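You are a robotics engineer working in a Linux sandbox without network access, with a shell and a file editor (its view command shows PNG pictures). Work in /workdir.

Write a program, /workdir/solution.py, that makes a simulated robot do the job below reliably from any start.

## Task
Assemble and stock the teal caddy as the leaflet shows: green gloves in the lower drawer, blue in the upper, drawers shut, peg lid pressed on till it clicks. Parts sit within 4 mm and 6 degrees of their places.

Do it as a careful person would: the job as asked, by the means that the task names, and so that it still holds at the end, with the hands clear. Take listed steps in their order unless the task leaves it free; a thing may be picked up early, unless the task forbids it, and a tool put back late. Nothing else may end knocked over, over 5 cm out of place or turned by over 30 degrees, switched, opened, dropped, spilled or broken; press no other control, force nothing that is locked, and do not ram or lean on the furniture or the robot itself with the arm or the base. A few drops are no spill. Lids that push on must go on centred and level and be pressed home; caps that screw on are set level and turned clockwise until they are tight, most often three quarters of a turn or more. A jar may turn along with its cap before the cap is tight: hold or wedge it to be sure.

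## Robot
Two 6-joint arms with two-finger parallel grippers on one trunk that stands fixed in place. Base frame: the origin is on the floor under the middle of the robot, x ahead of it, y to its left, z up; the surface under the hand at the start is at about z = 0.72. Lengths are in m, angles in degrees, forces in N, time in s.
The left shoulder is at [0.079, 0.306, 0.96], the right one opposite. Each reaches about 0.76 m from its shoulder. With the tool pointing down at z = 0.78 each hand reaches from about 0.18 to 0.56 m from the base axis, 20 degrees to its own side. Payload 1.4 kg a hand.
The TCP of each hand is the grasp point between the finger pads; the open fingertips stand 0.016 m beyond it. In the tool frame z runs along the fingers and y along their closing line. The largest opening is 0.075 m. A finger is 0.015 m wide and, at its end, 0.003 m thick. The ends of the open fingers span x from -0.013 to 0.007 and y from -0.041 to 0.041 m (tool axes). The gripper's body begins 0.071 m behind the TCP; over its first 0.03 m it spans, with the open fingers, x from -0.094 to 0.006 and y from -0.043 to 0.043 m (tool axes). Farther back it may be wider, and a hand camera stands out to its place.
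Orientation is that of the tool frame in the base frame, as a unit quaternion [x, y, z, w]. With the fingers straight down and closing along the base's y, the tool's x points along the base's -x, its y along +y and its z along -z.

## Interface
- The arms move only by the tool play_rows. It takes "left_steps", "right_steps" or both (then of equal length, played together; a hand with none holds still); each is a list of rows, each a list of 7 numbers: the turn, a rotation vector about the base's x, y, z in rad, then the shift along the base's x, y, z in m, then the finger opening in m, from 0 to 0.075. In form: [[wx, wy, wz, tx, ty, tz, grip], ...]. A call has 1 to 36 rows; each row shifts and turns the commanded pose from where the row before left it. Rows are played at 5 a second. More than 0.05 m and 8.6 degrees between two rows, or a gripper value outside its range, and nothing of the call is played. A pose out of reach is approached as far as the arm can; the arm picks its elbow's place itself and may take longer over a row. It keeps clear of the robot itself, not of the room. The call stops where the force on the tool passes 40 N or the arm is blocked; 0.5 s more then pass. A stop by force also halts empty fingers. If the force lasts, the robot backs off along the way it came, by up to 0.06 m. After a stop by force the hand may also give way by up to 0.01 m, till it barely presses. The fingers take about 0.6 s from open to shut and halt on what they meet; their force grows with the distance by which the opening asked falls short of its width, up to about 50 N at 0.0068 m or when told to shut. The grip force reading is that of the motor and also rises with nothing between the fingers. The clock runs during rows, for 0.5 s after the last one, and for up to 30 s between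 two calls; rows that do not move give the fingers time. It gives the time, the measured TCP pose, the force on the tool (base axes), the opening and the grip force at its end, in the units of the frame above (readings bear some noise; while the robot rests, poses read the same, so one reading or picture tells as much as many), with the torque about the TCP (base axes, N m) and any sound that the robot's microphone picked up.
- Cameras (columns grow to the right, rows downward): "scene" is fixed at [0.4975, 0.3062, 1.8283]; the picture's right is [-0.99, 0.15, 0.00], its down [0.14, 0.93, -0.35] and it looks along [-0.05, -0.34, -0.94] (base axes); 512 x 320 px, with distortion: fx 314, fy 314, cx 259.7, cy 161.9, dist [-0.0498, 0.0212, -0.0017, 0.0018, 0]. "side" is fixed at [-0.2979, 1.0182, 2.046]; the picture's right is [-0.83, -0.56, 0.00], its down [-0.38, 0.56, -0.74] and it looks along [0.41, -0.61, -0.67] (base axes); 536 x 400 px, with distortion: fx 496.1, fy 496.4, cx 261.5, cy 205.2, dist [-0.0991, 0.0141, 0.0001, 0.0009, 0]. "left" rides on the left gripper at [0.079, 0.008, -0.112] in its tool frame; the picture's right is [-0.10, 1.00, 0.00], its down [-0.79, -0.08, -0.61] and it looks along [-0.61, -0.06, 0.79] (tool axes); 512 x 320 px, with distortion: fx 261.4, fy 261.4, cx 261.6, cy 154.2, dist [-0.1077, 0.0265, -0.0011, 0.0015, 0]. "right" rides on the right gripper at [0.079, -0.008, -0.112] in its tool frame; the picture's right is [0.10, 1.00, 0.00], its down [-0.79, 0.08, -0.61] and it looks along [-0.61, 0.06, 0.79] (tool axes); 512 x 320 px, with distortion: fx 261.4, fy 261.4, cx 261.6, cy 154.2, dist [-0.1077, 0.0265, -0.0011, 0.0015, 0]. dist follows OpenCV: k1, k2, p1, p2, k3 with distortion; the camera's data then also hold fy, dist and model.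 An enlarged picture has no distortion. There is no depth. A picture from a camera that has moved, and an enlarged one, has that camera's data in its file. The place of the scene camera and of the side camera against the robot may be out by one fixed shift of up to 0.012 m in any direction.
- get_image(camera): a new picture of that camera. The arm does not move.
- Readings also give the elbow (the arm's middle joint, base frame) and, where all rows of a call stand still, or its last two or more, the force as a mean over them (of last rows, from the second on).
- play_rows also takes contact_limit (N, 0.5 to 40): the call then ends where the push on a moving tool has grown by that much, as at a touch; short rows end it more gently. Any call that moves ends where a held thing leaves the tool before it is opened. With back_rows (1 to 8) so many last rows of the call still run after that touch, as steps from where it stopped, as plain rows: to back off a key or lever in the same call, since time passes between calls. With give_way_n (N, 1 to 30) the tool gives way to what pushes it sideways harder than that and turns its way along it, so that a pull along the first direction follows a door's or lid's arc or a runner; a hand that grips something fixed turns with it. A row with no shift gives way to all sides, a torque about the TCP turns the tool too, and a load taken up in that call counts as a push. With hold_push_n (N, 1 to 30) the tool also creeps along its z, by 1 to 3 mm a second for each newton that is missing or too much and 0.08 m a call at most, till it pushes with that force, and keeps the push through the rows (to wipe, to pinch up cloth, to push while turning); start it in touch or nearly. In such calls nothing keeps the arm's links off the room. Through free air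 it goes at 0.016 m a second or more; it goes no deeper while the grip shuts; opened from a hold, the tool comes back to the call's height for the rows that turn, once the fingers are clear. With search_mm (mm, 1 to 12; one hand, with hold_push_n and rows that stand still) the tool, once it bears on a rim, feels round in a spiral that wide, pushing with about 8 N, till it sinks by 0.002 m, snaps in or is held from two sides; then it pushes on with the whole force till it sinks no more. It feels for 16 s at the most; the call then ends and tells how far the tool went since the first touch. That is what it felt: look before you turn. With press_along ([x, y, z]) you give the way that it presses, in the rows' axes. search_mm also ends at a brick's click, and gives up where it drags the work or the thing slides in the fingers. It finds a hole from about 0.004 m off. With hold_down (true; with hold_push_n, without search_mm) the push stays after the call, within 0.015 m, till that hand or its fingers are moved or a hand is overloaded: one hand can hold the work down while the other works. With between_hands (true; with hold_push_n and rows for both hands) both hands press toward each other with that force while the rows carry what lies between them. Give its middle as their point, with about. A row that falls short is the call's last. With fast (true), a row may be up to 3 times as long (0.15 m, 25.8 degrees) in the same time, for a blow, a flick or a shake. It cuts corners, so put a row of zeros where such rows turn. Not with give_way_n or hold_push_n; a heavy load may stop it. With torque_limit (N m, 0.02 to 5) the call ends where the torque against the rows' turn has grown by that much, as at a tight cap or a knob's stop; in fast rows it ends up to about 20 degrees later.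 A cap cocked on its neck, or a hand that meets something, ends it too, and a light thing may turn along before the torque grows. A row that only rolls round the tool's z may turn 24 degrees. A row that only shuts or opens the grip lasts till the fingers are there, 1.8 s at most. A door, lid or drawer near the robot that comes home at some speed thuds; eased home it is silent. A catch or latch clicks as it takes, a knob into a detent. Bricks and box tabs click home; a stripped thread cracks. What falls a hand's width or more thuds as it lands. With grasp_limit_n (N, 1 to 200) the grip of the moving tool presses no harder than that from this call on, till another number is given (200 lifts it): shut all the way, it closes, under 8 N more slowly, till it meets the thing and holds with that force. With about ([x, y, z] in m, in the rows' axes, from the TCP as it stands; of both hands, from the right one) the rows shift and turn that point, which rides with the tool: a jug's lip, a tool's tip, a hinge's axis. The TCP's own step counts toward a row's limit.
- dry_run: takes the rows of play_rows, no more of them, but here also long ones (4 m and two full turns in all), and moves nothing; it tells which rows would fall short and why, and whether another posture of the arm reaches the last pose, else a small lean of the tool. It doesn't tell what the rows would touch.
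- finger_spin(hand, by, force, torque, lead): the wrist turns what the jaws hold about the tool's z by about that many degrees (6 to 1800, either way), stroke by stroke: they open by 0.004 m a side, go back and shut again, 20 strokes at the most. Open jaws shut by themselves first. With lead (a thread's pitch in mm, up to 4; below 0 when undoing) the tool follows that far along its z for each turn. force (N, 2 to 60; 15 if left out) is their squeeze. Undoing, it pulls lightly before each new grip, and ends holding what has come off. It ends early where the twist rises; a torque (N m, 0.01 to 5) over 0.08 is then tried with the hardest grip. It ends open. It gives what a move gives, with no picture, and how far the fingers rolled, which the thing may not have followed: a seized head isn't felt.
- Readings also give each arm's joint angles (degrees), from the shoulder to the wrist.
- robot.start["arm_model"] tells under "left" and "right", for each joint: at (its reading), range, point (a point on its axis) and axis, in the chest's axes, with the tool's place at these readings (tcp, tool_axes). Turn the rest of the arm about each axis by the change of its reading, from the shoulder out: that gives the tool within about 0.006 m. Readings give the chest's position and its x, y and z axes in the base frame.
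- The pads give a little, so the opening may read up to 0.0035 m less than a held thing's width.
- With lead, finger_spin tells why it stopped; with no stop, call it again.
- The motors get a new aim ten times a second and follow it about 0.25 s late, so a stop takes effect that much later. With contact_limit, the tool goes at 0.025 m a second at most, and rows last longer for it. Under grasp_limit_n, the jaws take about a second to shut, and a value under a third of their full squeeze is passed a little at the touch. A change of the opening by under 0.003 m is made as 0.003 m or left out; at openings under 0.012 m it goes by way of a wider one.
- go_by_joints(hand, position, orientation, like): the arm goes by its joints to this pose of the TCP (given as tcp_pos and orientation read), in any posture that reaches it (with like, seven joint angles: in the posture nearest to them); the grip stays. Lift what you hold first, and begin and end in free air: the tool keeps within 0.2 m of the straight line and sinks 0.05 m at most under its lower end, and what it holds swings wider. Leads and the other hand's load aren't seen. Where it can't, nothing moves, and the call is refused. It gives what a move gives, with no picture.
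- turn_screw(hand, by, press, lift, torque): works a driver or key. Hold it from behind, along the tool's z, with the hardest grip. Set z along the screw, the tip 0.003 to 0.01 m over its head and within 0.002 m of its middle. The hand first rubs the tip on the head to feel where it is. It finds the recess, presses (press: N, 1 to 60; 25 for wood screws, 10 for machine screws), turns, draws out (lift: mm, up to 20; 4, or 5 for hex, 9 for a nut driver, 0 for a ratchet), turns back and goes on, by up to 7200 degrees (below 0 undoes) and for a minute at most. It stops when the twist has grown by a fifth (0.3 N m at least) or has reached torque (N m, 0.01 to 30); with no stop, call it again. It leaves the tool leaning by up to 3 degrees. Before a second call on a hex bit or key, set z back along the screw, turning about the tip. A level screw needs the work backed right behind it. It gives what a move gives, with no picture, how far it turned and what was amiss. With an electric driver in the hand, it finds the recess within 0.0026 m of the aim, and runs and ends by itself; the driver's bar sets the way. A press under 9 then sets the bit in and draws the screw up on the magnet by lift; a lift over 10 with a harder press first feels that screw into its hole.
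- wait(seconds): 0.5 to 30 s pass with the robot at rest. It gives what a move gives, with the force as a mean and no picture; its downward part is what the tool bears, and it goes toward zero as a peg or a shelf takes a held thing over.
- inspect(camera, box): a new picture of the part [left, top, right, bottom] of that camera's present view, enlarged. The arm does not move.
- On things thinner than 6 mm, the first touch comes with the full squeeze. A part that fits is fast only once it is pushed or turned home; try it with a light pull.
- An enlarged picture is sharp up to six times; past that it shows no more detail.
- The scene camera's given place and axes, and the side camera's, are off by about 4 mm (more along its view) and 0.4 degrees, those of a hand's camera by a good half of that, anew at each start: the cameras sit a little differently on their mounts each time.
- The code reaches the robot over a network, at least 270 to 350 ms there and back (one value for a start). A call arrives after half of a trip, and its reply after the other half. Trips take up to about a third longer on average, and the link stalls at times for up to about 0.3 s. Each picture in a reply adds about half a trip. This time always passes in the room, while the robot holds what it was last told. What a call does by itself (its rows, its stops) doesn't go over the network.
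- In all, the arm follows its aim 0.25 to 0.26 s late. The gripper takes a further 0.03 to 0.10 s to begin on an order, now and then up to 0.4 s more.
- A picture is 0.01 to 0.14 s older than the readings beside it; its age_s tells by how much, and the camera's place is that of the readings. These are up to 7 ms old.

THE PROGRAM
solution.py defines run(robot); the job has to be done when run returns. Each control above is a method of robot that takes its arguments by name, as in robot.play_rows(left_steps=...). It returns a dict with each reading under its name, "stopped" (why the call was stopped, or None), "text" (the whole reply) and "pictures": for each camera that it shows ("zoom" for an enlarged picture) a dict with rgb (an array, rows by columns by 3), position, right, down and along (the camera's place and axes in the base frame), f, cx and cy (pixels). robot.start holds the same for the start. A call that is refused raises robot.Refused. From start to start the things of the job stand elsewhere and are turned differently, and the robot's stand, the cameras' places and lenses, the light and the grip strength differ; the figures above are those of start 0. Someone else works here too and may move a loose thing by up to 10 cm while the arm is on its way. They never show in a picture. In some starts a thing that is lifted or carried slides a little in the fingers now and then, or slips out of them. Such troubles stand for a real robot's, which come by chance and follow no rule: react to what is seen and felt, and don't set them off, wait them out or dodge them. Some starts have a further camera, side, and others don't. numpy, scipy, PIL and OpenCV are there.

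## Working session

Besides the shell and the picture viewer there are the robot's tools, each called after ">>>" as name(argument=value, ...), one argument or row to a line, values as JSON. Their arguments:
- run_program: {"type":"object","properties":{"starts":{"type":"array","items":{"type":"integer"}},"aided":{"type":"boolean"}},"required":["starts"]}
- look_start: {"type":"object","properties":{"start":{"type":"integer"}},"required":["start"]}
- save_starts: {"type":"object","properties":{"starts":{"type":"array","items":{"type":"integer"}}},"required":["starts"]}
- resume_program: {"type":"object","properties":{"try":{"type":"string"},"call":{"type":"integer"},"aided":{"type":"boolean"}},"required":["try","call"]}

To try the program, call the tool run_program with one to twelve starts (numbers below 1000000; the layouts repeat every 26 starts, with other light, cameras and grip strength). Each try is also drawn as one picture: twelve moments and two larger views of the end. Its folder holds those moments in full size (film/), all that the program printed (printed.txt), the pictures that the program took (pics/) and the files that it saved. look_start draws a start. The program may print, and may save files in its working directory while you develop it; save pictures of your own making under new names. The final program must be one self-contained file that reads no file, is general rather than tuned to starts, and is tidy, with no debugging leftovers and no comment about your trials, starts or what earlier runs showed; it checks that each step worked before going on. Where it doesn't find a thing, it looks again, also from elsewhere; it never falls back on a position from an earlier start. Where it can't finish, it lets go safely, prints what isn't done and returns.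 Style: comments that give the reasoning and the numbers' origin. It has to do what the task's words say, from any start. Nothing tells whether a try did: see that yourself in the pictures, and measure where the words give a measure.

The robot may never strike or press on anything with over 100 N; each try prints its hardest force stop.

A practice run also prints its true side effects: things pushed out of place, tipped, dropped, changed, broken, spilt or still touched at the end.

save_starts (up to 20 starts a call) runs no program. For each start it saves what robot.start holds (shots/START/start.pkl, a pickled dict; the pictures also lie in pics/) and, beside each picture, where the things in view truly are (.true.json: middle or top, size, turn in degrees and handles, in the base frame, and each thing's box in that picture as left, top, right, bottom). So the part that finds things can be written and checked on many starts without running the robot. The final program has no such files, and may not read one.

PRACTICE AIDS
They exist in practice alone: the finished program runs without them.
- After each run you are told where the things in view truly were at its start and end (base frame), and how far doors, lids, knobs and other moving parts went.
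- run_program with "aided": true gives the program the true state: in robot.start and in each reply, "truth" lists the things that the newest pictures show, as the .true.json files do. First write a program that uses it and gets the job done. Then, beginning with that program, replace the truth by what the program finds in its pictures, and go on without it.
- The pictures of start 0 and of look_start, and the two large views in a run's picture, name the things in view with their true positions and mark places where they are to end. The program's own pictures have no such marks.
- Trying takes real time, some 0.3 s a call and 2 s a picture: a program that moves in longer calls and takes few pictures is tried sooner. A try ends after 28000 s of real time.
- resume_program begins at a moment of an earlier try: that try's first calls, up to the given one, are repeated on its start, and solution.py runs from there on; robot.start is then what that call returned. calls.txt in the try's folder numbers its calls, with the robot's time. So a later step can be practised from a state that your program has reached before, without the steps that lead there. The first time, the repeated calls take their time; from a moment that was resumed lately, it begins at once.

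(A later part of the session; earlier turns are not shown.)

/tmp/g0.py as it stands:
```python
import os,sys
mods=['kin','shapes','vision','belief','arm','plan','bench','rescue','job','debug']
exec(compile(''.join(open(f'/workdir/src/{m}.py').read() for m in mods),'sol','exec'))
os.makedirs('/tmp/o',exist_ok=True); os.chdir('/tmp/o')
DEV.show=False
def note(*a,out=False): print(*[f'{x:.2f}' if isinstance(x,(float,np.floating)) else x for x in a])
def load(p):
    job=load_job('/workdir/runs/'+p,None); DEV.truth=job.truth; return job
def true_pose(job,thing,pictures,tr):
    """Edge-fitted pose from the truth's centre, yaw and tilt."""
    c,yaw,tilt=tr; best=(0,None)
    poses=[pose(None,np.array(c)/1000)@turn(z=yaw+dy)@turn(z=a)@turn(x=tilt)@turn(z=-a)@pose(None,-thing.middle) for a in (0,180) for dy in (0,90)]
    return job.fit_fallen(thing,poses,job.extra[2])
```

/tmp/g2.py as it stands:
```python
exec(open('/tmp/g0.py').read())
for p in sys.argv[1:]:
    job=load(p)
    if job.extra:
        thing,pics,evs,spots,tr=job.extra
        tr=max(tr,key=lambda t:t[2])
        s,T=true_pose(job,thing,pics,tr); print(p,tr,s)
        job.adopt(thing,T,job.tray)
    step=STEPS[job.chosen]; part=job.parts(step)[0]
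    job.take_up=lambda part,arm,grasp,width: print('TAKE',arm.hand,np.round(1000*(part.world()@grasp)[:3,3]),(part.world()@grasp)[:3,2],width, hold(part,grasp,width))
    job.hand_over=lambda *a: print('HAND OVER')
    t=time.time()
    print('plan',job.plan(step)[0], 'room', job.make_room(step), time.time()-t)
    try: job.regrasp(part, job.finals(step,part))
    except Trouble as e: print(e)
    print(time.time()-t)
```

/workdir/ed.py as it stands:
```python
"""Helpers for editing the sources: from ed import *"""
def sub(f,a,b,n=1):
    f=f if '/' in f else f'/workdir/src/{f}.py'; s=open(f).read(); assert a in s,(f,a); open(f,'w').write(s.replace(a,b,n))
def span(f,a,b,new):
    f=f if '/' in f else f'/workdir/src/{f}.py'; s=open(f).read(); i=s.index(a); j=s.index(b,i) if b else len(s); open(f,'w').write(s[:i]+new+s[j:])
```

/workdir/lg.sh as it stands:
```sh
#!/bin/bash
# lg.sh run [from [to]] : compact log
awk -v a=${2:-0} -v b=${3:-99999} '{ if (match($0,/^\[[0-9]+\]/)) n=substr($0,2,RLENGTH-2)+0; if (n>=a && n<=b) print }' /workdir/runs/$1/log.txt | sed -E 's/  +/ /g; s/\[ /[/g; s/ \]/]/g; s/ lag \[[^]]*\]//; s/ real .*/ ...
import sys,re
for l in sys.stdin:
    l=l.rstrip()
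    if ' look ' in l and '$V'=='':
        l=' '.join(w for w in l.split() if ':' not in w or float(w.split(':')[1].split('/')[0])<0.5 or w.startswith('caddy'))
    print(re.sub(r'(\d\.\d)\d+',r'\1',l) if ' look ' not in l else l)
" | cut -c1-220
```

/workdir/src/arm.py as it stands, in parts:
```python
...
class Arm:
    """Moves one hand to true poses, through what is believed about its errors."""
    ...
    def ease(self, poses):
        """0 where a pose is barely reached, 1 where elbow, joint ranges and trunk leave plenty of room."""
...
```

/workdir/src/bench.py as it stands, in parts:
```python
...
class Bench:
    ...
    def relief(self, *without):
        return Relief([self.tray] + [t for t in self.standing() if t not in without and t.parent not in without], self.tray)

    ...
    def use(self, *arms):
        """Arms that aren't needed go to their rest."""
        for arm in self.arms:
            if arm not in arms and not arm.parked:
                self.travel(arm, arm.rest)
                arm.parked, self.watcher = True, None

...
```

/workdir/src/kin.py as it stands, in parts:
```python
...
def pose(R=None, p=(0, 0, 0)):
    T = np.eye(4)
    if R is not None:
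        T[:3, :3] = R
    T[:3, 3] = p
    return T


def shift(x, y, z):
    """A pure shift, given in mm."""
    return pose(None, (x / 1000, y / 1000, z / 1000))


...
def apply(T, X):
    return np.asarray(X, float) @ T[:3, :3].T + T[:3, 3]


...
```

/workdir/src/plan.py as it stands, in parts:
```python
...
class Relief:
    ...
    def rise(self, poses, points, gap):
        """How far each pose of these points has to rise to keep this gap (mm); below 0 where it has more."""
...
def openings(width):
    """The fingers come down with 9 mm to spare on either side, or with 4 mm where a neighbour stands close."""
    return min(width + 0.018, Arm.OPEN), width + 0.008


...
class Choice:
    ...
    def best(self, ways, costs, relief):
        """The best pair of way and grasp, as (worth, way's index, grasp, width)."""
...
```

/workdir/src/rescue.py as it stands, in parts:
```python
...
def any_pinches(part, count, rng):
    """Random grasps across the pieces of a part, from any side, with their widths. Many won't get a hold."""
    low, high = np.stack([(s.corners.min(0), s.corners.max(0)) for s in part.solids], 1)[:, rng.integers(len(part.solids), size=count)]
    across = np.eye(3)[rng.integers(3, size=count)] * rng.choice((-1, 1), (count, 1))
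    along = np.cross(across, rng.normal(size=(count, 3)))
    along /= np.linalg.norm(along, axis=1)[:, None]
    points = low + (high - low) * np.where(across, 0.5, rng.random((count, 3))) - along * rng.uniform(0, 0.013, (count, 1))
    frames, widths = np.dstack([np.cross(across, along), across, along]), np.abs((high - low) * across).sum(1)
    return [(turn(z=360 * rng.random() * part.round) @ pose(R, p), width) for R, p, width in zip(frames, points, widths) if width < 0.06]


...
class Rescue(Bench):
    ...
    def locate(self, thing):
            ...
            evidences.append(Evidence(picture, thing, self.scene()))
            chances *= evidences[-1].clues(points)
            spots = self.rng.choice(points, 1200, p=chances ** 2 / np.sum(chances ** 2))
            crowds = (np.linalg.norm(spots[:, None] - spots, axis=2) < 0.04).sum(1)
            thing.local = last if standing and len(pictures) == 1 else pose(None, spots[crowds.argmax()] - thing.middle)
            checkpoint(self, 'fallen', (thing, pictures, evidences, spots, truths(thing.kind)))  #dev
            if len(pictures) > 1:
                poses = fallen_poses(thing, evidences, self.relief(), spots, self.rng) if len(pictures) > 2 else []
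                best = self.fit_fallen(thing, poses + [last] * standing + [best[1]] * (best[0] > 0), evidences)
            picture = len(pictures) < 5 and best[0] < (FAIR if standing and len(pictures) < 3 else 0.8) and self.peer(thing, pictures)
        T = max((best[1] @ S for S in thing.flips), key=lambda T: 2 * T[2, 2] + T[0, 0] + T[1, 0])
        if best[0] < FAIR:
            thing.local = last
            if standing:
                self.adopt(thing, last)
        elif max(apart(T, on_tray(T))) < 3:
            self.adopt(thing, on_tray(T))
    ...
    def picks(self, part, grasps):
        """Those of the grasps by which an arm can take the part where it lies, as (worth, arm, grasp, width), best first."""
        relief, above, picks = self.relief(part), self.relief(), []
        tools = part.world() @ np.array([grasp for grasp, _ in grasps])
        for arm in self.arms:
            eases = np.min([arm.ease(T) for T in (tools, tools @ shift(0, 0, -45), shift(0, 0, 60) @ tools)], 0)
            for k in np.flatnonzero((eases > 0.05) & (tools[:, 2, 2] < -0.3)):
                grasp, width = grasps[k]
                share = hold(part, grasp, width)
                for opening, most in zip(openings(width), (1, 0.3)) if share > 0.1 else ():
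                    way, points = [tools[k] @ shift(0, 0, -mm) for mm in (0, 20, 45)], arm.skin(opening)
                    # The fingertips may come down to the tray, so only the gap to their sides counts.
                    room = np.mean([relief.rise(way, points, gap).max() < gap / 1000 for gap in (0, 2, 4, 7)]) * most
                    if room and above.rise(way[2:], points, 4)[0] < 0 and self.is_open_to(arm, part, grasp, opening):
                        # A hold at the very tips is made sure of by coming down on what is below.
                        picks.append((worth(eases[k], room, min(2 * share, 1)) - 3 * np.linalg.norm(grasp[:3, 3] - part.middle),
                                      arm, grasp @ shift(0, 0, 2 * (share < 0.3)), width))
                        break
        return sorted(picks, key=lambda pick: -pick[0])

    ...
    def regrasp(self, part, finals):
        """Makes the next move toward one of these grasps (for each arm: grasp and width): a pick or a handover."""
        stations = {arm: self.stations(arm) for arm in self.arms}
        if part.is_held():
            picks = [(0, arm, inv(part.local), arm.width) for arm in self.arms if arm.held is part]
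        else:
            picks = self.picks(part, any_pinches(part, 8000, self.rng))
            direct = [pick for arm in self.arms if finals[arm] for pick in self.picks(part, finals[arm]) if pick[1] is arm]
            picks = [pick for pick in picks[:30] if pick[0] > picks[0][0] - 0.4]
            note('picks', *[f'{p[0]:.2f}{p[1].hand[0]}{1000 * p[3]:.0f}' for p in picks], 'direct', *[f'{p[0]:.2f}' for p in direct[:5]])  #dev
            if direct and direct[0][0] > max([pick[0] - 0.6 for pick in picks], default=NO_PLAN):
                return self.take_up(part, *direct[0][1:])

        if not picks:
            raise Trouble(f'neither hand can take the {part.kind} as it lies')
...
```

```bash
cd /workdir; python3 - <<'EOF'
from ed import *
sub('rescue', "[best[1]] * (best[0] > 0)", "[best[1]] * bool(best[0])")
EOF
f() { ./lg.sh $1 $2 $3 | grep -v 'route top\|checkpoint\| tcp \|left short\|left brown\|finals\|found\|lost' | cut -c1-${4:-170}; }; f 040_start255 103 124; echo; f 040_start256 53 71; echo;  f 040_start257 99 274;  echo; f 040_start258 92; echo; f 040_start260 49 100
```

```text
[103] DROPPED the back divider at [507 -57 811] to [([606, -62, 735], -89.0, 102), ([405, -112, 747], -90.0, 0), ([405, -154, 747], -90.0, 0)]
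[120] look right caddy:0.85/210
[121] fallen short
[123] look right caddy:0.77/134
[124] fallen short 0.8:[596. -61. 735.]/102 0.8:[596. -61. 735.]/78 0.8:[595. -61. 735.]/78 0.8:[596. -61. 735.]/102 0.8:[596. -61. 735.]/102 0.8:[595. -61. 735.]/102 0.8
[124] located short 0.8 [595.4 -60.8 734.9] tilt 77.5 [([606, -62, 735], -89.0, 102), ([405, -112, 747], -90.0, 0), ([405, -154, 747], -90.0, 0)]
[124] picks direct
[124] TROUBLE neither hand can take the short as it lies

[53] DROPPED the front right divider at [492 -73 784] to [([500, -46, 734], 90.0, 110), ([505, -112, 747], -90.0, 0), ([505, -154, 747], -90.0, 0)]
[67] look left caddy:0.77/138
[68] fallen short
[70] look left caddy:0.81/180 purple:0.43/20 drawer:0.49/18 lid:0.34/9 long:0.38/9
[71] fallen short 0.9:[492. -46. 734.]/70 0.9:[492. -46. 734.]/110 0.9:[492. -46. 734.]/70 0.9:[492. -46. 734.]/110 0.9:[492. -46. 734.]/110 0.9:[492. -46. 734.]/70 0.9:[
[71] located short 0.9 [491.5 -45.7 734.0] tilt 70.1 [([500, -46, 734], 90.0, 110), ([505, -112, 747], -90.0, 0), ([505, -154, 747], -90.0, 0)]
[71] picks direct
[71] TROUBLE neither hand can take the short as it lies

[99] DROPPED the front right divider at [502 -72 804] to [([503, -71, 747], -90.0, 5), ([508, -63, 747], -89.0, 14), ([505, -154, 747], -90.0, 0)]
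[116] look right caddy:0.77/202 drawer:0.41/11
[117] fallen short
[120] look left caddy:0.75/182 lid:0.36/16
[121] fallen short 0.7:[505. -67. 750.]/19 0.8:[504. -67. 750.]/18 0.7:[505. -67. 750.]/161 0.7:[505. -67. 750.]/162 0.7:[505. -68. 749.]/160 0.7:[505. -67. 749.]/161 0.7
[121] located short 0.8 [504.4 -66.8 749.8] tilt 17.7 [([503, -71, 747], -90.0, 5), ([508, -63, 747], -89.0, 14), ([505, -154, 747], -90.0, 0)]
[130] look right caddy:0.76/118
[131] fallen short
[133] look right caddy:0.77/108
[134] fallen short 0.0:[765. 332. 1122.]/137 0.0:[760. 319. 1122.]/143 0.0:[769. 343. 1125.]/109 0.0:[764. 330. 1114.]/95 0.0:[202. -273. 754.]/116 0.0:[713. 60. 769.]/24
[138] look left
[139] fallen short 0.0:[753. 228. 1098.]/120 0.0:[754. 230. 1098.]/114 0.0:[752. 227. 1100.]/121 0.0:[754. 233. 1103.]/110 0.0:[754. 231. 1103.]/113 0.0:[753. 229. 1106.]
[143] look right caddy:0.71/84 tape:0.22/9
[144] fallen short 0.0:[755. 230. 1096.]/50 0.0:[758. 234. 1099.]/47 0.0:[757. 232. 1098.]/55 0.0:[758. 230. 1098.]/54 0.0:[758. 230. 1100.]/59 0.0:[754. 235. 1098.]/39 0
[144] located short 0 [498.7 -72.8 746.9] tilt 0.0 [([503, -71, 747], -90.0, 5), ([508, -63, 747], -89.0, 14), ([505, -154, 747], -90.0, 0)]
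[144] plan the front right divider right 0.8 turn 0.0 last 0.0 at [-5. 0. 42.] azimuth 0 tilt 30
[146] reconsider short 0.4 0.6
[146] look right caddy:0.83/206
[148] reconsider short 0.4 0.5
[148] look right caddy:0.87/179 drawer:0.47/20 lid:0.43/39 short:0.40/35
[150] TROUBLE the fingers shut to 7.5 mm on the short
[166] look right caddy:0.75/155
[167] fallen short
[170] look left caddy:0.73/176 purple:0.05/10 lid:0.44/15
[171] fallen short 0.7:[507. -66. 746.]/160 0.8:[507. -65. 746.]/22 0.7:[507. -66. 746.]/20 0.7:[507. -66. 746.]/20 0.7:[507. -66. 746.]/20 0.8:[507. -65. 746.]/158 0.7:[
[171] located short 0.8 [506.8 -64.8 746.0] tilt 22.1 [([505, -76, 754], -90.0, 20), ([510, -65, 744], -90.0, 29), ([505, -154, 747], -90.0, 0)]
[180] look right caddy:0.78/132 drawer:0.37/11 short:0.44/15
[181] fallen short
[183] look right caddy:0.79/153 drawer:0.48/9 lid:0.44/11
[184] fallen short 0.0:[781. 56. 1162.]/134 0.0:[778. 55. 1159.]/139 0.0:[782. 58. 1156.]/135 0.0:[781. 58. 1161.]/137 0.0:[778. 56. 1161.]/142 0.0:[781. 55. 1161.]/129 0
[186] look right caddy:0.79/236 short:0.19/11
[187] fallen short 0.0:[758. 235. 1093.]/112 0.0:[757. 237. 1094.]/109 0.0:[756. 231. 1103.]/110 0.0:[759. 238. 1090.]/107 0.0:[754. 231. 1103.]/104 0.0:[755. 236. 1093.]
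[190] look left caddy:0.81/167
[191] fallen short 0.0:[621. 195. 765.]/79 0.0:[614. 205. 767.]/78 0.0:[622. 196. 765.]/77 0.0:[622. 195. 767.]/68 0.0:[612. 202. 779.]/76 0.0:[616. 199. 779.]/75 0.0:[62
[191] located short 0 [500.9 -64.9 747.6] tilt 0.0 [([505, -76, 754], -90.0, 20), ([510, -65, 744], -90.0, 29), ([505, -154, 747], -90.0, 0)]
[191] plan the front right divider right 0.7 turn 0.0 last 0.0 at [-5. 0. 42.] azimuth 0 tilt 55
[194] reconsider short 0.3 0.5
[194] look right caddy:0.76/218 long:0.46/16 short:0.30/30
[194] TROUBLE the short is not where it was
[210] look left caddy:0.76/167
[211] fallen short
[214] look right caddy:0.82/183 drawer:0.48/10
[215] fallen short 0.8:[501. -78. 755.]/20 0.7:[501. -78. 755.]/160 0.6:[506. -73. 757.]/34 0.7:[501. -78. 755.]/160 0.6:[503. -73. 757.]/35 0.7:[503. -69. 760.]/46 0.7:[
[215] located short 0.8 [501.3 -78.1 755.0] tilt 20.3 [([505, -76, 754], -90.0, 20), ([510, -65, 744], -90.0, 29), ([505, -154, 747], -90.0, 0)]
[225] look left caddy:0.78/124
[226] fallen short
[230] look right caddy:0.79/85
[231] fallen short 0.0:[754. 235. 1103.]/80 0.0:[759. 231. 1105.]/67 0.0:[754. 233. 1103.]/70 0.0:[756. 229. 1120.]/59 0.0:[757. 235. 1112.]/65 0.0:[754. 234. 1105.]/70 0
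[235] look left
[236] fallen short 0.0:[773. 341. 1129.]/83 0.0:[777. 270. 1143.]/172 0.0:[775. 317. 1126.]/83 0.0:[782. 359. 1124.]/62 0.0:[756. 348. 1118.]/84 0.0:[775. 268. 1137.]/131
[240] look right caddy:0.84/242
[241] fallen short 0.0:[757. 334. 1118.]/53 0.0:[766. 330. 1135.]/56 0.0:[753. 352. 1111.]/49 0.0:[753. 340. 1124.]/35 0.0:[752. 328. 1116.]/49 0.0:[757. 331. 1124.]/62 0
[241] located short 0 [506.1 -64.9 746.9] tilt 0.0 [([505, -76, 754], -90.0, 20), ([510, -65, 744], -90.0, 29), ([505, -154, 747], -90.0, 0)]
[241] plan the front right divider right 0.7 turn 0.0 last 0.0 at [-5. 0. 42.] azimuth 0 tilt 55
[243] look right caddy:0.81/208
[245] look right caddy:0.81/225 drawer:0.39/10
[249] look right caddy:0.81/206 lid:0.48/27
[249] HELD in attempt 4 off [-4 -2 1] tilt 20
[252] DROPPED the front right divider at [500 -71 785] to [([506, -71, 747], -90.0, 3), ([515, -31, 726], -86.0, 90), ([505, -154, 747], -90.0, 0)]
[269] look right caddy:0.82/184 drawer:0.48/14
[270] fallen short
[273] look left caddy:0.80/174 red:0.47/12 lid:0.21/10
[274] fallen short 0.9:[512. -33. 726.]/90 0.9:[512. -33. 726.]/90 0.9:[512. -33. 726.]/90 0.9:[512. -33. 726.]/90 0.9:[512. -33. 726.]/90 0.9:[512. -33. 726.]/90 0.9:[51
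[274] located short 0.9 [511.6 -32.6 726.3] tilt 89.5 [([506, -71, 747], -90.0, 3), ([515, -31, 726], -86.0, 90), ([505, -154, 747], -90.0, 0)]
[274] picks direct
[274] TROUBLE neither hand can take the short as it lies

[92] DROPPED the back divider at [438 -89 800] to [([449, -82, 747], -89.0, 8), ([454, -118, 740], -87.0, 90), ([455, -155, 747], -90.0, 4)]
[110] look left caddy:0.77/183
[111] fallen short
[115] look right caddy:0.74/213
[116] fallen short 0.7:[443. -131. 742.]/91 0.7:[443. -131. 742.]/89 0.8:[443. -130. 741.]/91 0.7:[443. -131. 742.]/91 0.7:[443. -131. 742.]/89 0.7:[443. -131. 742.]/89 0
[116] located short 0.8 [443.0 -130.3 741.4] tilt 89.0 [([449, -82, 747], -89.0, 8), ([454, -118, 740], -87.0, 90), ([455, -155, 747], -90.0, 4)]
[125] look right caddy:0.72/144
[126] fallen short
[128] look right caddy:0.84/220
[129] fallen short 0.0:[573. -299. 767.]/78 0.0:[585. -310. 768.]/68 0.0:[371. -294. 764.]/115 0.0:[574. -301. 766.]/82 0.0:[577. -325. 766.]/79 0.0:[585. -313. 770.]/72 
[132] look left caddy:0.78/200 lid:0.33/15 long:0.23/10 short:0.40/18
[133] fallen short 0.0:[700. -350. 1102.]/53 0.0:[691. -369. 1105.]/48 0.0:[705. -349. 1122.]/52 0.0:[708. -347. 1119.]/62 0.0:[692. -369. 1106.]/61 0.0:[694. -369. 1098.
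[136] look right caddy:0.80/225 lid:0.43/26
[137] fallen short 0.0:[607. -298. 784.]/36 0.0:[612. -298. 785.]/42 0.0:[610. -301. 786.]/40 0.0:[606. -297. 784.]/40 0.0:[607. -290. 804.]/48 0.0:[609. -301. 784.]/33 0
[137] located short 0 [439.3 -89.8 800.6] tilt 0.0 [([449, -82, 747], -89.0, 8), ([454, -118, 740], -87.0, 90), ([455, -155, 747], -90.0, 4)]
[146] look right caddy:0.72/154
[147] fallen short
[149] look right caddy:0.71/154
[150] fallen short 0.0:[665. 311. 764.]/81 0.0:[672. 310. 793.]/83 0.0:[673. 309. 798.]/81 0.0:[677. 324. 770.]/81 0.0:[680. 315. 792.]/66 0.0:[682. 317. 766.]/67 0.0:[68
[153] look left caddy:0.78/170 lid:0.48/17 short:0.43/17
[154] fallen short 0.0:[613. 313. 751.]/82 0.0:[609. 314. 753.]/78 0.0:[605. 328. 749.]/81 0.0:[607. 328. 751.]/88 0.0:[613. 313. 752.]/87 0.0:[612. 311. 753.]/83 0.0:[61
[157] look right caddy:0.83/257 lid:0.44/44
[158] fallen short 0.0:[440. 226. 783.]/105 0.0:[421. 212. 782.]/81 0.0:[420. 222. 780.]/85 0.0:[445. 218. 781.]/103 0.0:[420. 210. 782.]/80 0.0:[440. 222. 784.]/107 0.0:
[158] located short 0 [444.0 -159.2 747.0] tilt 0.0 [([449, -82, 747], -89.0, 8), ([454, -118, 740], -87.0, 90), ([455, -155, 747], -90.0, 4)]
[158] picks 0.7l46 0.7l46 0.7l46 0.7l46 0.7l46 0.6l46 0.6l46 0.6l46 0.6l46 0.6l46 0.6l46 0.6l46 0.6l46 0.6l46 0.6l46 0.6l46 0.6l46 0.6r46 0.6l46 0.6l46 0.6l46 0.6l46 0.6r
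[158] regrasp left relay 0 [28.2 2.7 23.] 46.0 then [-5. 0. 42.] 4.0 at [336.0 14.2 1017.5] [0.2 -0.7 -0.5] [-0.1 0.8 -0.4]
[162] reconsider short 0.2 0.3
[162] look left caddy:0.70/275 brown:0.39/40 short:0.26/29
[162] TROUBLE the short is not where it was
[180] look left caddy:0.79/153
[181] fallen short
[183] look left caddy:0.79/149 lid:0.36/27
[184] fallen short 0.6:[444. -120. 741.]/91 0.7:[444. -128. 740.]/91 0.6:[444. -129. 740.]/89 0.6:[444. -129. 740.]/91 0.6:[444. -129. 740.]/91 0.7:[445. -128. 740.]/89 0
[187] look right caddy:0.76/196

[49] DROPPED the back divider at [533 -168 826] to [([455, -120, 747], -90.0, 0), ([455, -162, 747], -90.0, 0), ([563, -153, 734], -88.0, 78)]
[66] look left caddy:0.78/94
[67] fallen short
[69] look left caddy:0.75/221
[70] fallen short 0.9:[575. -151. 734.]/77 0.9:[575. -151. 734.]/77 0.9:[575. -151. 734.]/77 0.9:[575. -151. 734.]/77 0.9:[575. -151. 734.]/103 0.9:[575. -151. 734.]/103 
[70] located short 0.9 [574.9 -150.7 734.1] tilt 77.4 [([455, -120, 747], -90.0, 0), ([455, -162, 747], -90.0, 0), ([563, -153, 734], -88.0, 78)]
[70] picks 0.3r46 0.3r46 0.3r46 0.2r46 direct
[70] regrasp right relay 1 [-2.7 -10.7 23.] 46.0 then [-16.6 0. 16.9] 4.0 at [395.9 113.1 998.3] [-0.1 0.7 -0.6] [0.7 -0. -0.6]
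[74] look right caddy:0.85/315
[76] look right caddy:0.80/299 long:0.48/13
[78] TROUBLE the fingers shut to 50.7 mm on the short
[95] look left caddy:0.68/140
[96] fallen short
[99] look right caddy:0.73/186 drawer:0.48/9
[100] fallen short 0.9:[574. -149. 735.]/78 0.9:[574. -149. 735.]/78 0.9:[574. -149. 735.]/78 0.9:[574. -149. 735.]/78 0.9:[574. -149. 735.]/102 0.9:[574. -149. 735.]/78 
[100] located short 0.9 [574.2 -148.6 734.9] tilt 77.9 [([455, -120, 747], -90.0, 0), ([455, -162, 747], -90.0, 0), ([563, -151, 734], -86.0, 78)]
[100] picks direct
[100] TROUBLE neither hand can take the short as it lies
```

```bash
cd /workdir && python3 - <<'EOF'
from ed import *
sub('plan', "return min(width + 0.018, Arm.OPEN), width + 0.008", "return min(width + 0.018, Arm.OPEN), min(width + 0.008, Arm.OPEN)")
sub('rescue', "if width < 0.06]", "if width < 0.07]")
span('rescue', "        for arm in self.arms:\n            eases = np.min([arm.ease(T) for T in (tools, tools", "                grasp, width = grasps[k]", '''        tips = [apply(tool, [(x, y * (width / 2 + 0.005), 0.0135) for x in (-0.005, 0.005) for y in (-1, 1)]) for tool, (_, width) in zip(tools, grasps)]
        free = relief.rise([pose(None, X) for X in np.vstack(tips)], np.zeros((1, 3)), 0).reshape(-1, 4).max(1) < 0
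        for arm in self.arms:
            eases = np.min([arm.ease(T) for T in (tools, tools @ shift(0, 0, -45), shift(0, 0, 60) @ tools)], 0)
            for k in np.flatnonzero(free & (eases > 0.05) & (tools[:, 2, 2] < -0.3))[:2000]:
''')
sub('rescue', "any_pinches(part, 8000, self.rng)", "any_pinches(part, 40000, self.rng)")
EOF
ls runs/040_start25[5-8]/ck*.pkl runs/040_start260/ck*.pkl | tr '\n' ' '
(python3 /tmp/g2.py 040_start255/ck124.pkl 040_start256/ck071.pkl > /tmp/l1 2>&1 &  python3 /tmp/g2.py 040_start257/ck274.pkl 040_start260/ck100.pkl > /tmp/l2 2>&1; wait); cat /tmp/l1 /tmp/l2 | sed -E 's/ +/ /g; s/np.float64//g; s/([0-9]\.[0-9][0-9])[0-9]+/\1/g' | cut -c1-200
```

```text
runs/040_start255/ck049.pkl runs/040_start255/ck074.pkl runs/040_start255/ck082.pkl runs/040_start255/ck103.pkl runs/040_start255/ck124.pkl runs/040_start255/ck144.pkl runs/040_start255/ck164.pkl runs/040_start256/ck053.pkl runs/040_start256/ck071.pkl runs/040_start256/ck088.pkl runs/040_start256/ck105.pkl runs/040_start257/ck058.pkl runs/040_start257/ck099.pkl runs/040_start257/ck150.pkl runs/040_start257/ck194.pkl runs/040_start257/ck252.pkl runs/040_start257/ck274.pkl runs/040_start257/ck295.pkl runs/040_start257/ck315.pkl runs/040_start258/ck052.pkl runs/040_start258/ck092.pkl runs/040_start258/ck158.pkl runs/040_start258/ck162.pkl runs/040_start260/ck049.pkl runs/040_start260/ck070.pkl runs/040_start260/ck078.pkl runs/040_start260/ck100.pkl runs/040_start260/ck121.pkl plan -9.0 room False 2.15
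finals 1.31r 1.29r 1.27r 1.26r 1.25r 1.21l 1.15r 1.12r 1.10r 1.07l 0.89l 0.73r 0.48r 0.32r -9.04l -9.05r -9.06r -9.07l -9.07r -9.08l
picks direct
neither hand can take the short as it lies
5.66
plan -9.0 room False 2.12
finals 1.32r 1.29r 1.28r 1.27r 1.24r 1.15r 1.12r 1.11r 1.07r 0.75r 0.69l 0.61l 0.27r -9.03r -9.05l -9.06r -9.07l -9.07r -9.08l -9.09l
picks 0.87r69 0.79r69 0.79r69 0.77r69 0.76r69 0.75r69 0.75r69 0.74r69 0.74r69 0.74r69 0.74r69 0.74r69 0.74r69 0.73r69 0.71r69 0.71r69 0.71r69 0.70r69 0.69r69 0.69r69 0.68r69 0.68r69 0.67r69 0.66r69 0.
regrasp right relay 0 [ 0. 1.93 36.06] 69.00 then [-15. -0. 4.] 4.00 at [406.82 50.6 973.41] [ 0.06 0.81 -0.58] [ 0.01 -0.86 -0.51]
TAKE right [492. -57. 740.] [-0. 0.56 -0.83] 0.06 0.33
11.77
plan -9.0 room False 2.03
finals 1.32r 1.29r 1.28r 1.27r 1.25r 1.24r 1.23r 1.22r 1.14r 1.10r 1.07l 0.89r 0.66r 0.52l -9.03l -9.04r -9.06l -9.06r -9.07l -9.07l
picks direct
neither hand can take the short as it lies
5.92
plan -9.0 room False 2.11
finals 1.30r 1.23r 0.98r 0.58r -9.03r -9.05l -9.06l -9.06l -9.07l -9.07l -9.08l -9.09l -9.10l -9.10r -9.10r -9.11r -9.12l -9.12l -9.13l -9.13l
picks direct
neither hand can take the short as it lies
5.04
```

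```bash
cd /workdir && wc -l src/*.py && ls runs | tail -30
```

```text
   250 src/arm.py
   271 src/belief.py
   409 src/bench.py
   145 src/debug.py
   548 src/job.py
   162 src/kin.py
   146 src/plan.py
   286 src/rescue.py
   166 src/shapes.py
   222 src/vision.py
  2605 total
036_start232
036_start233
036_start234
036_start235
036_start236
036_start237
036_start238
036_start239
036_start240
036_start241
036_start242
036_start243
037_start244
037_start245
037_start246
038_start246
039_start247
039_start248
039_start249
039_start250
039_start251
039_start252
039_start253
039_start254
040_start255
040_start256
040_start257
040_start258
040_start259
040_start260
```

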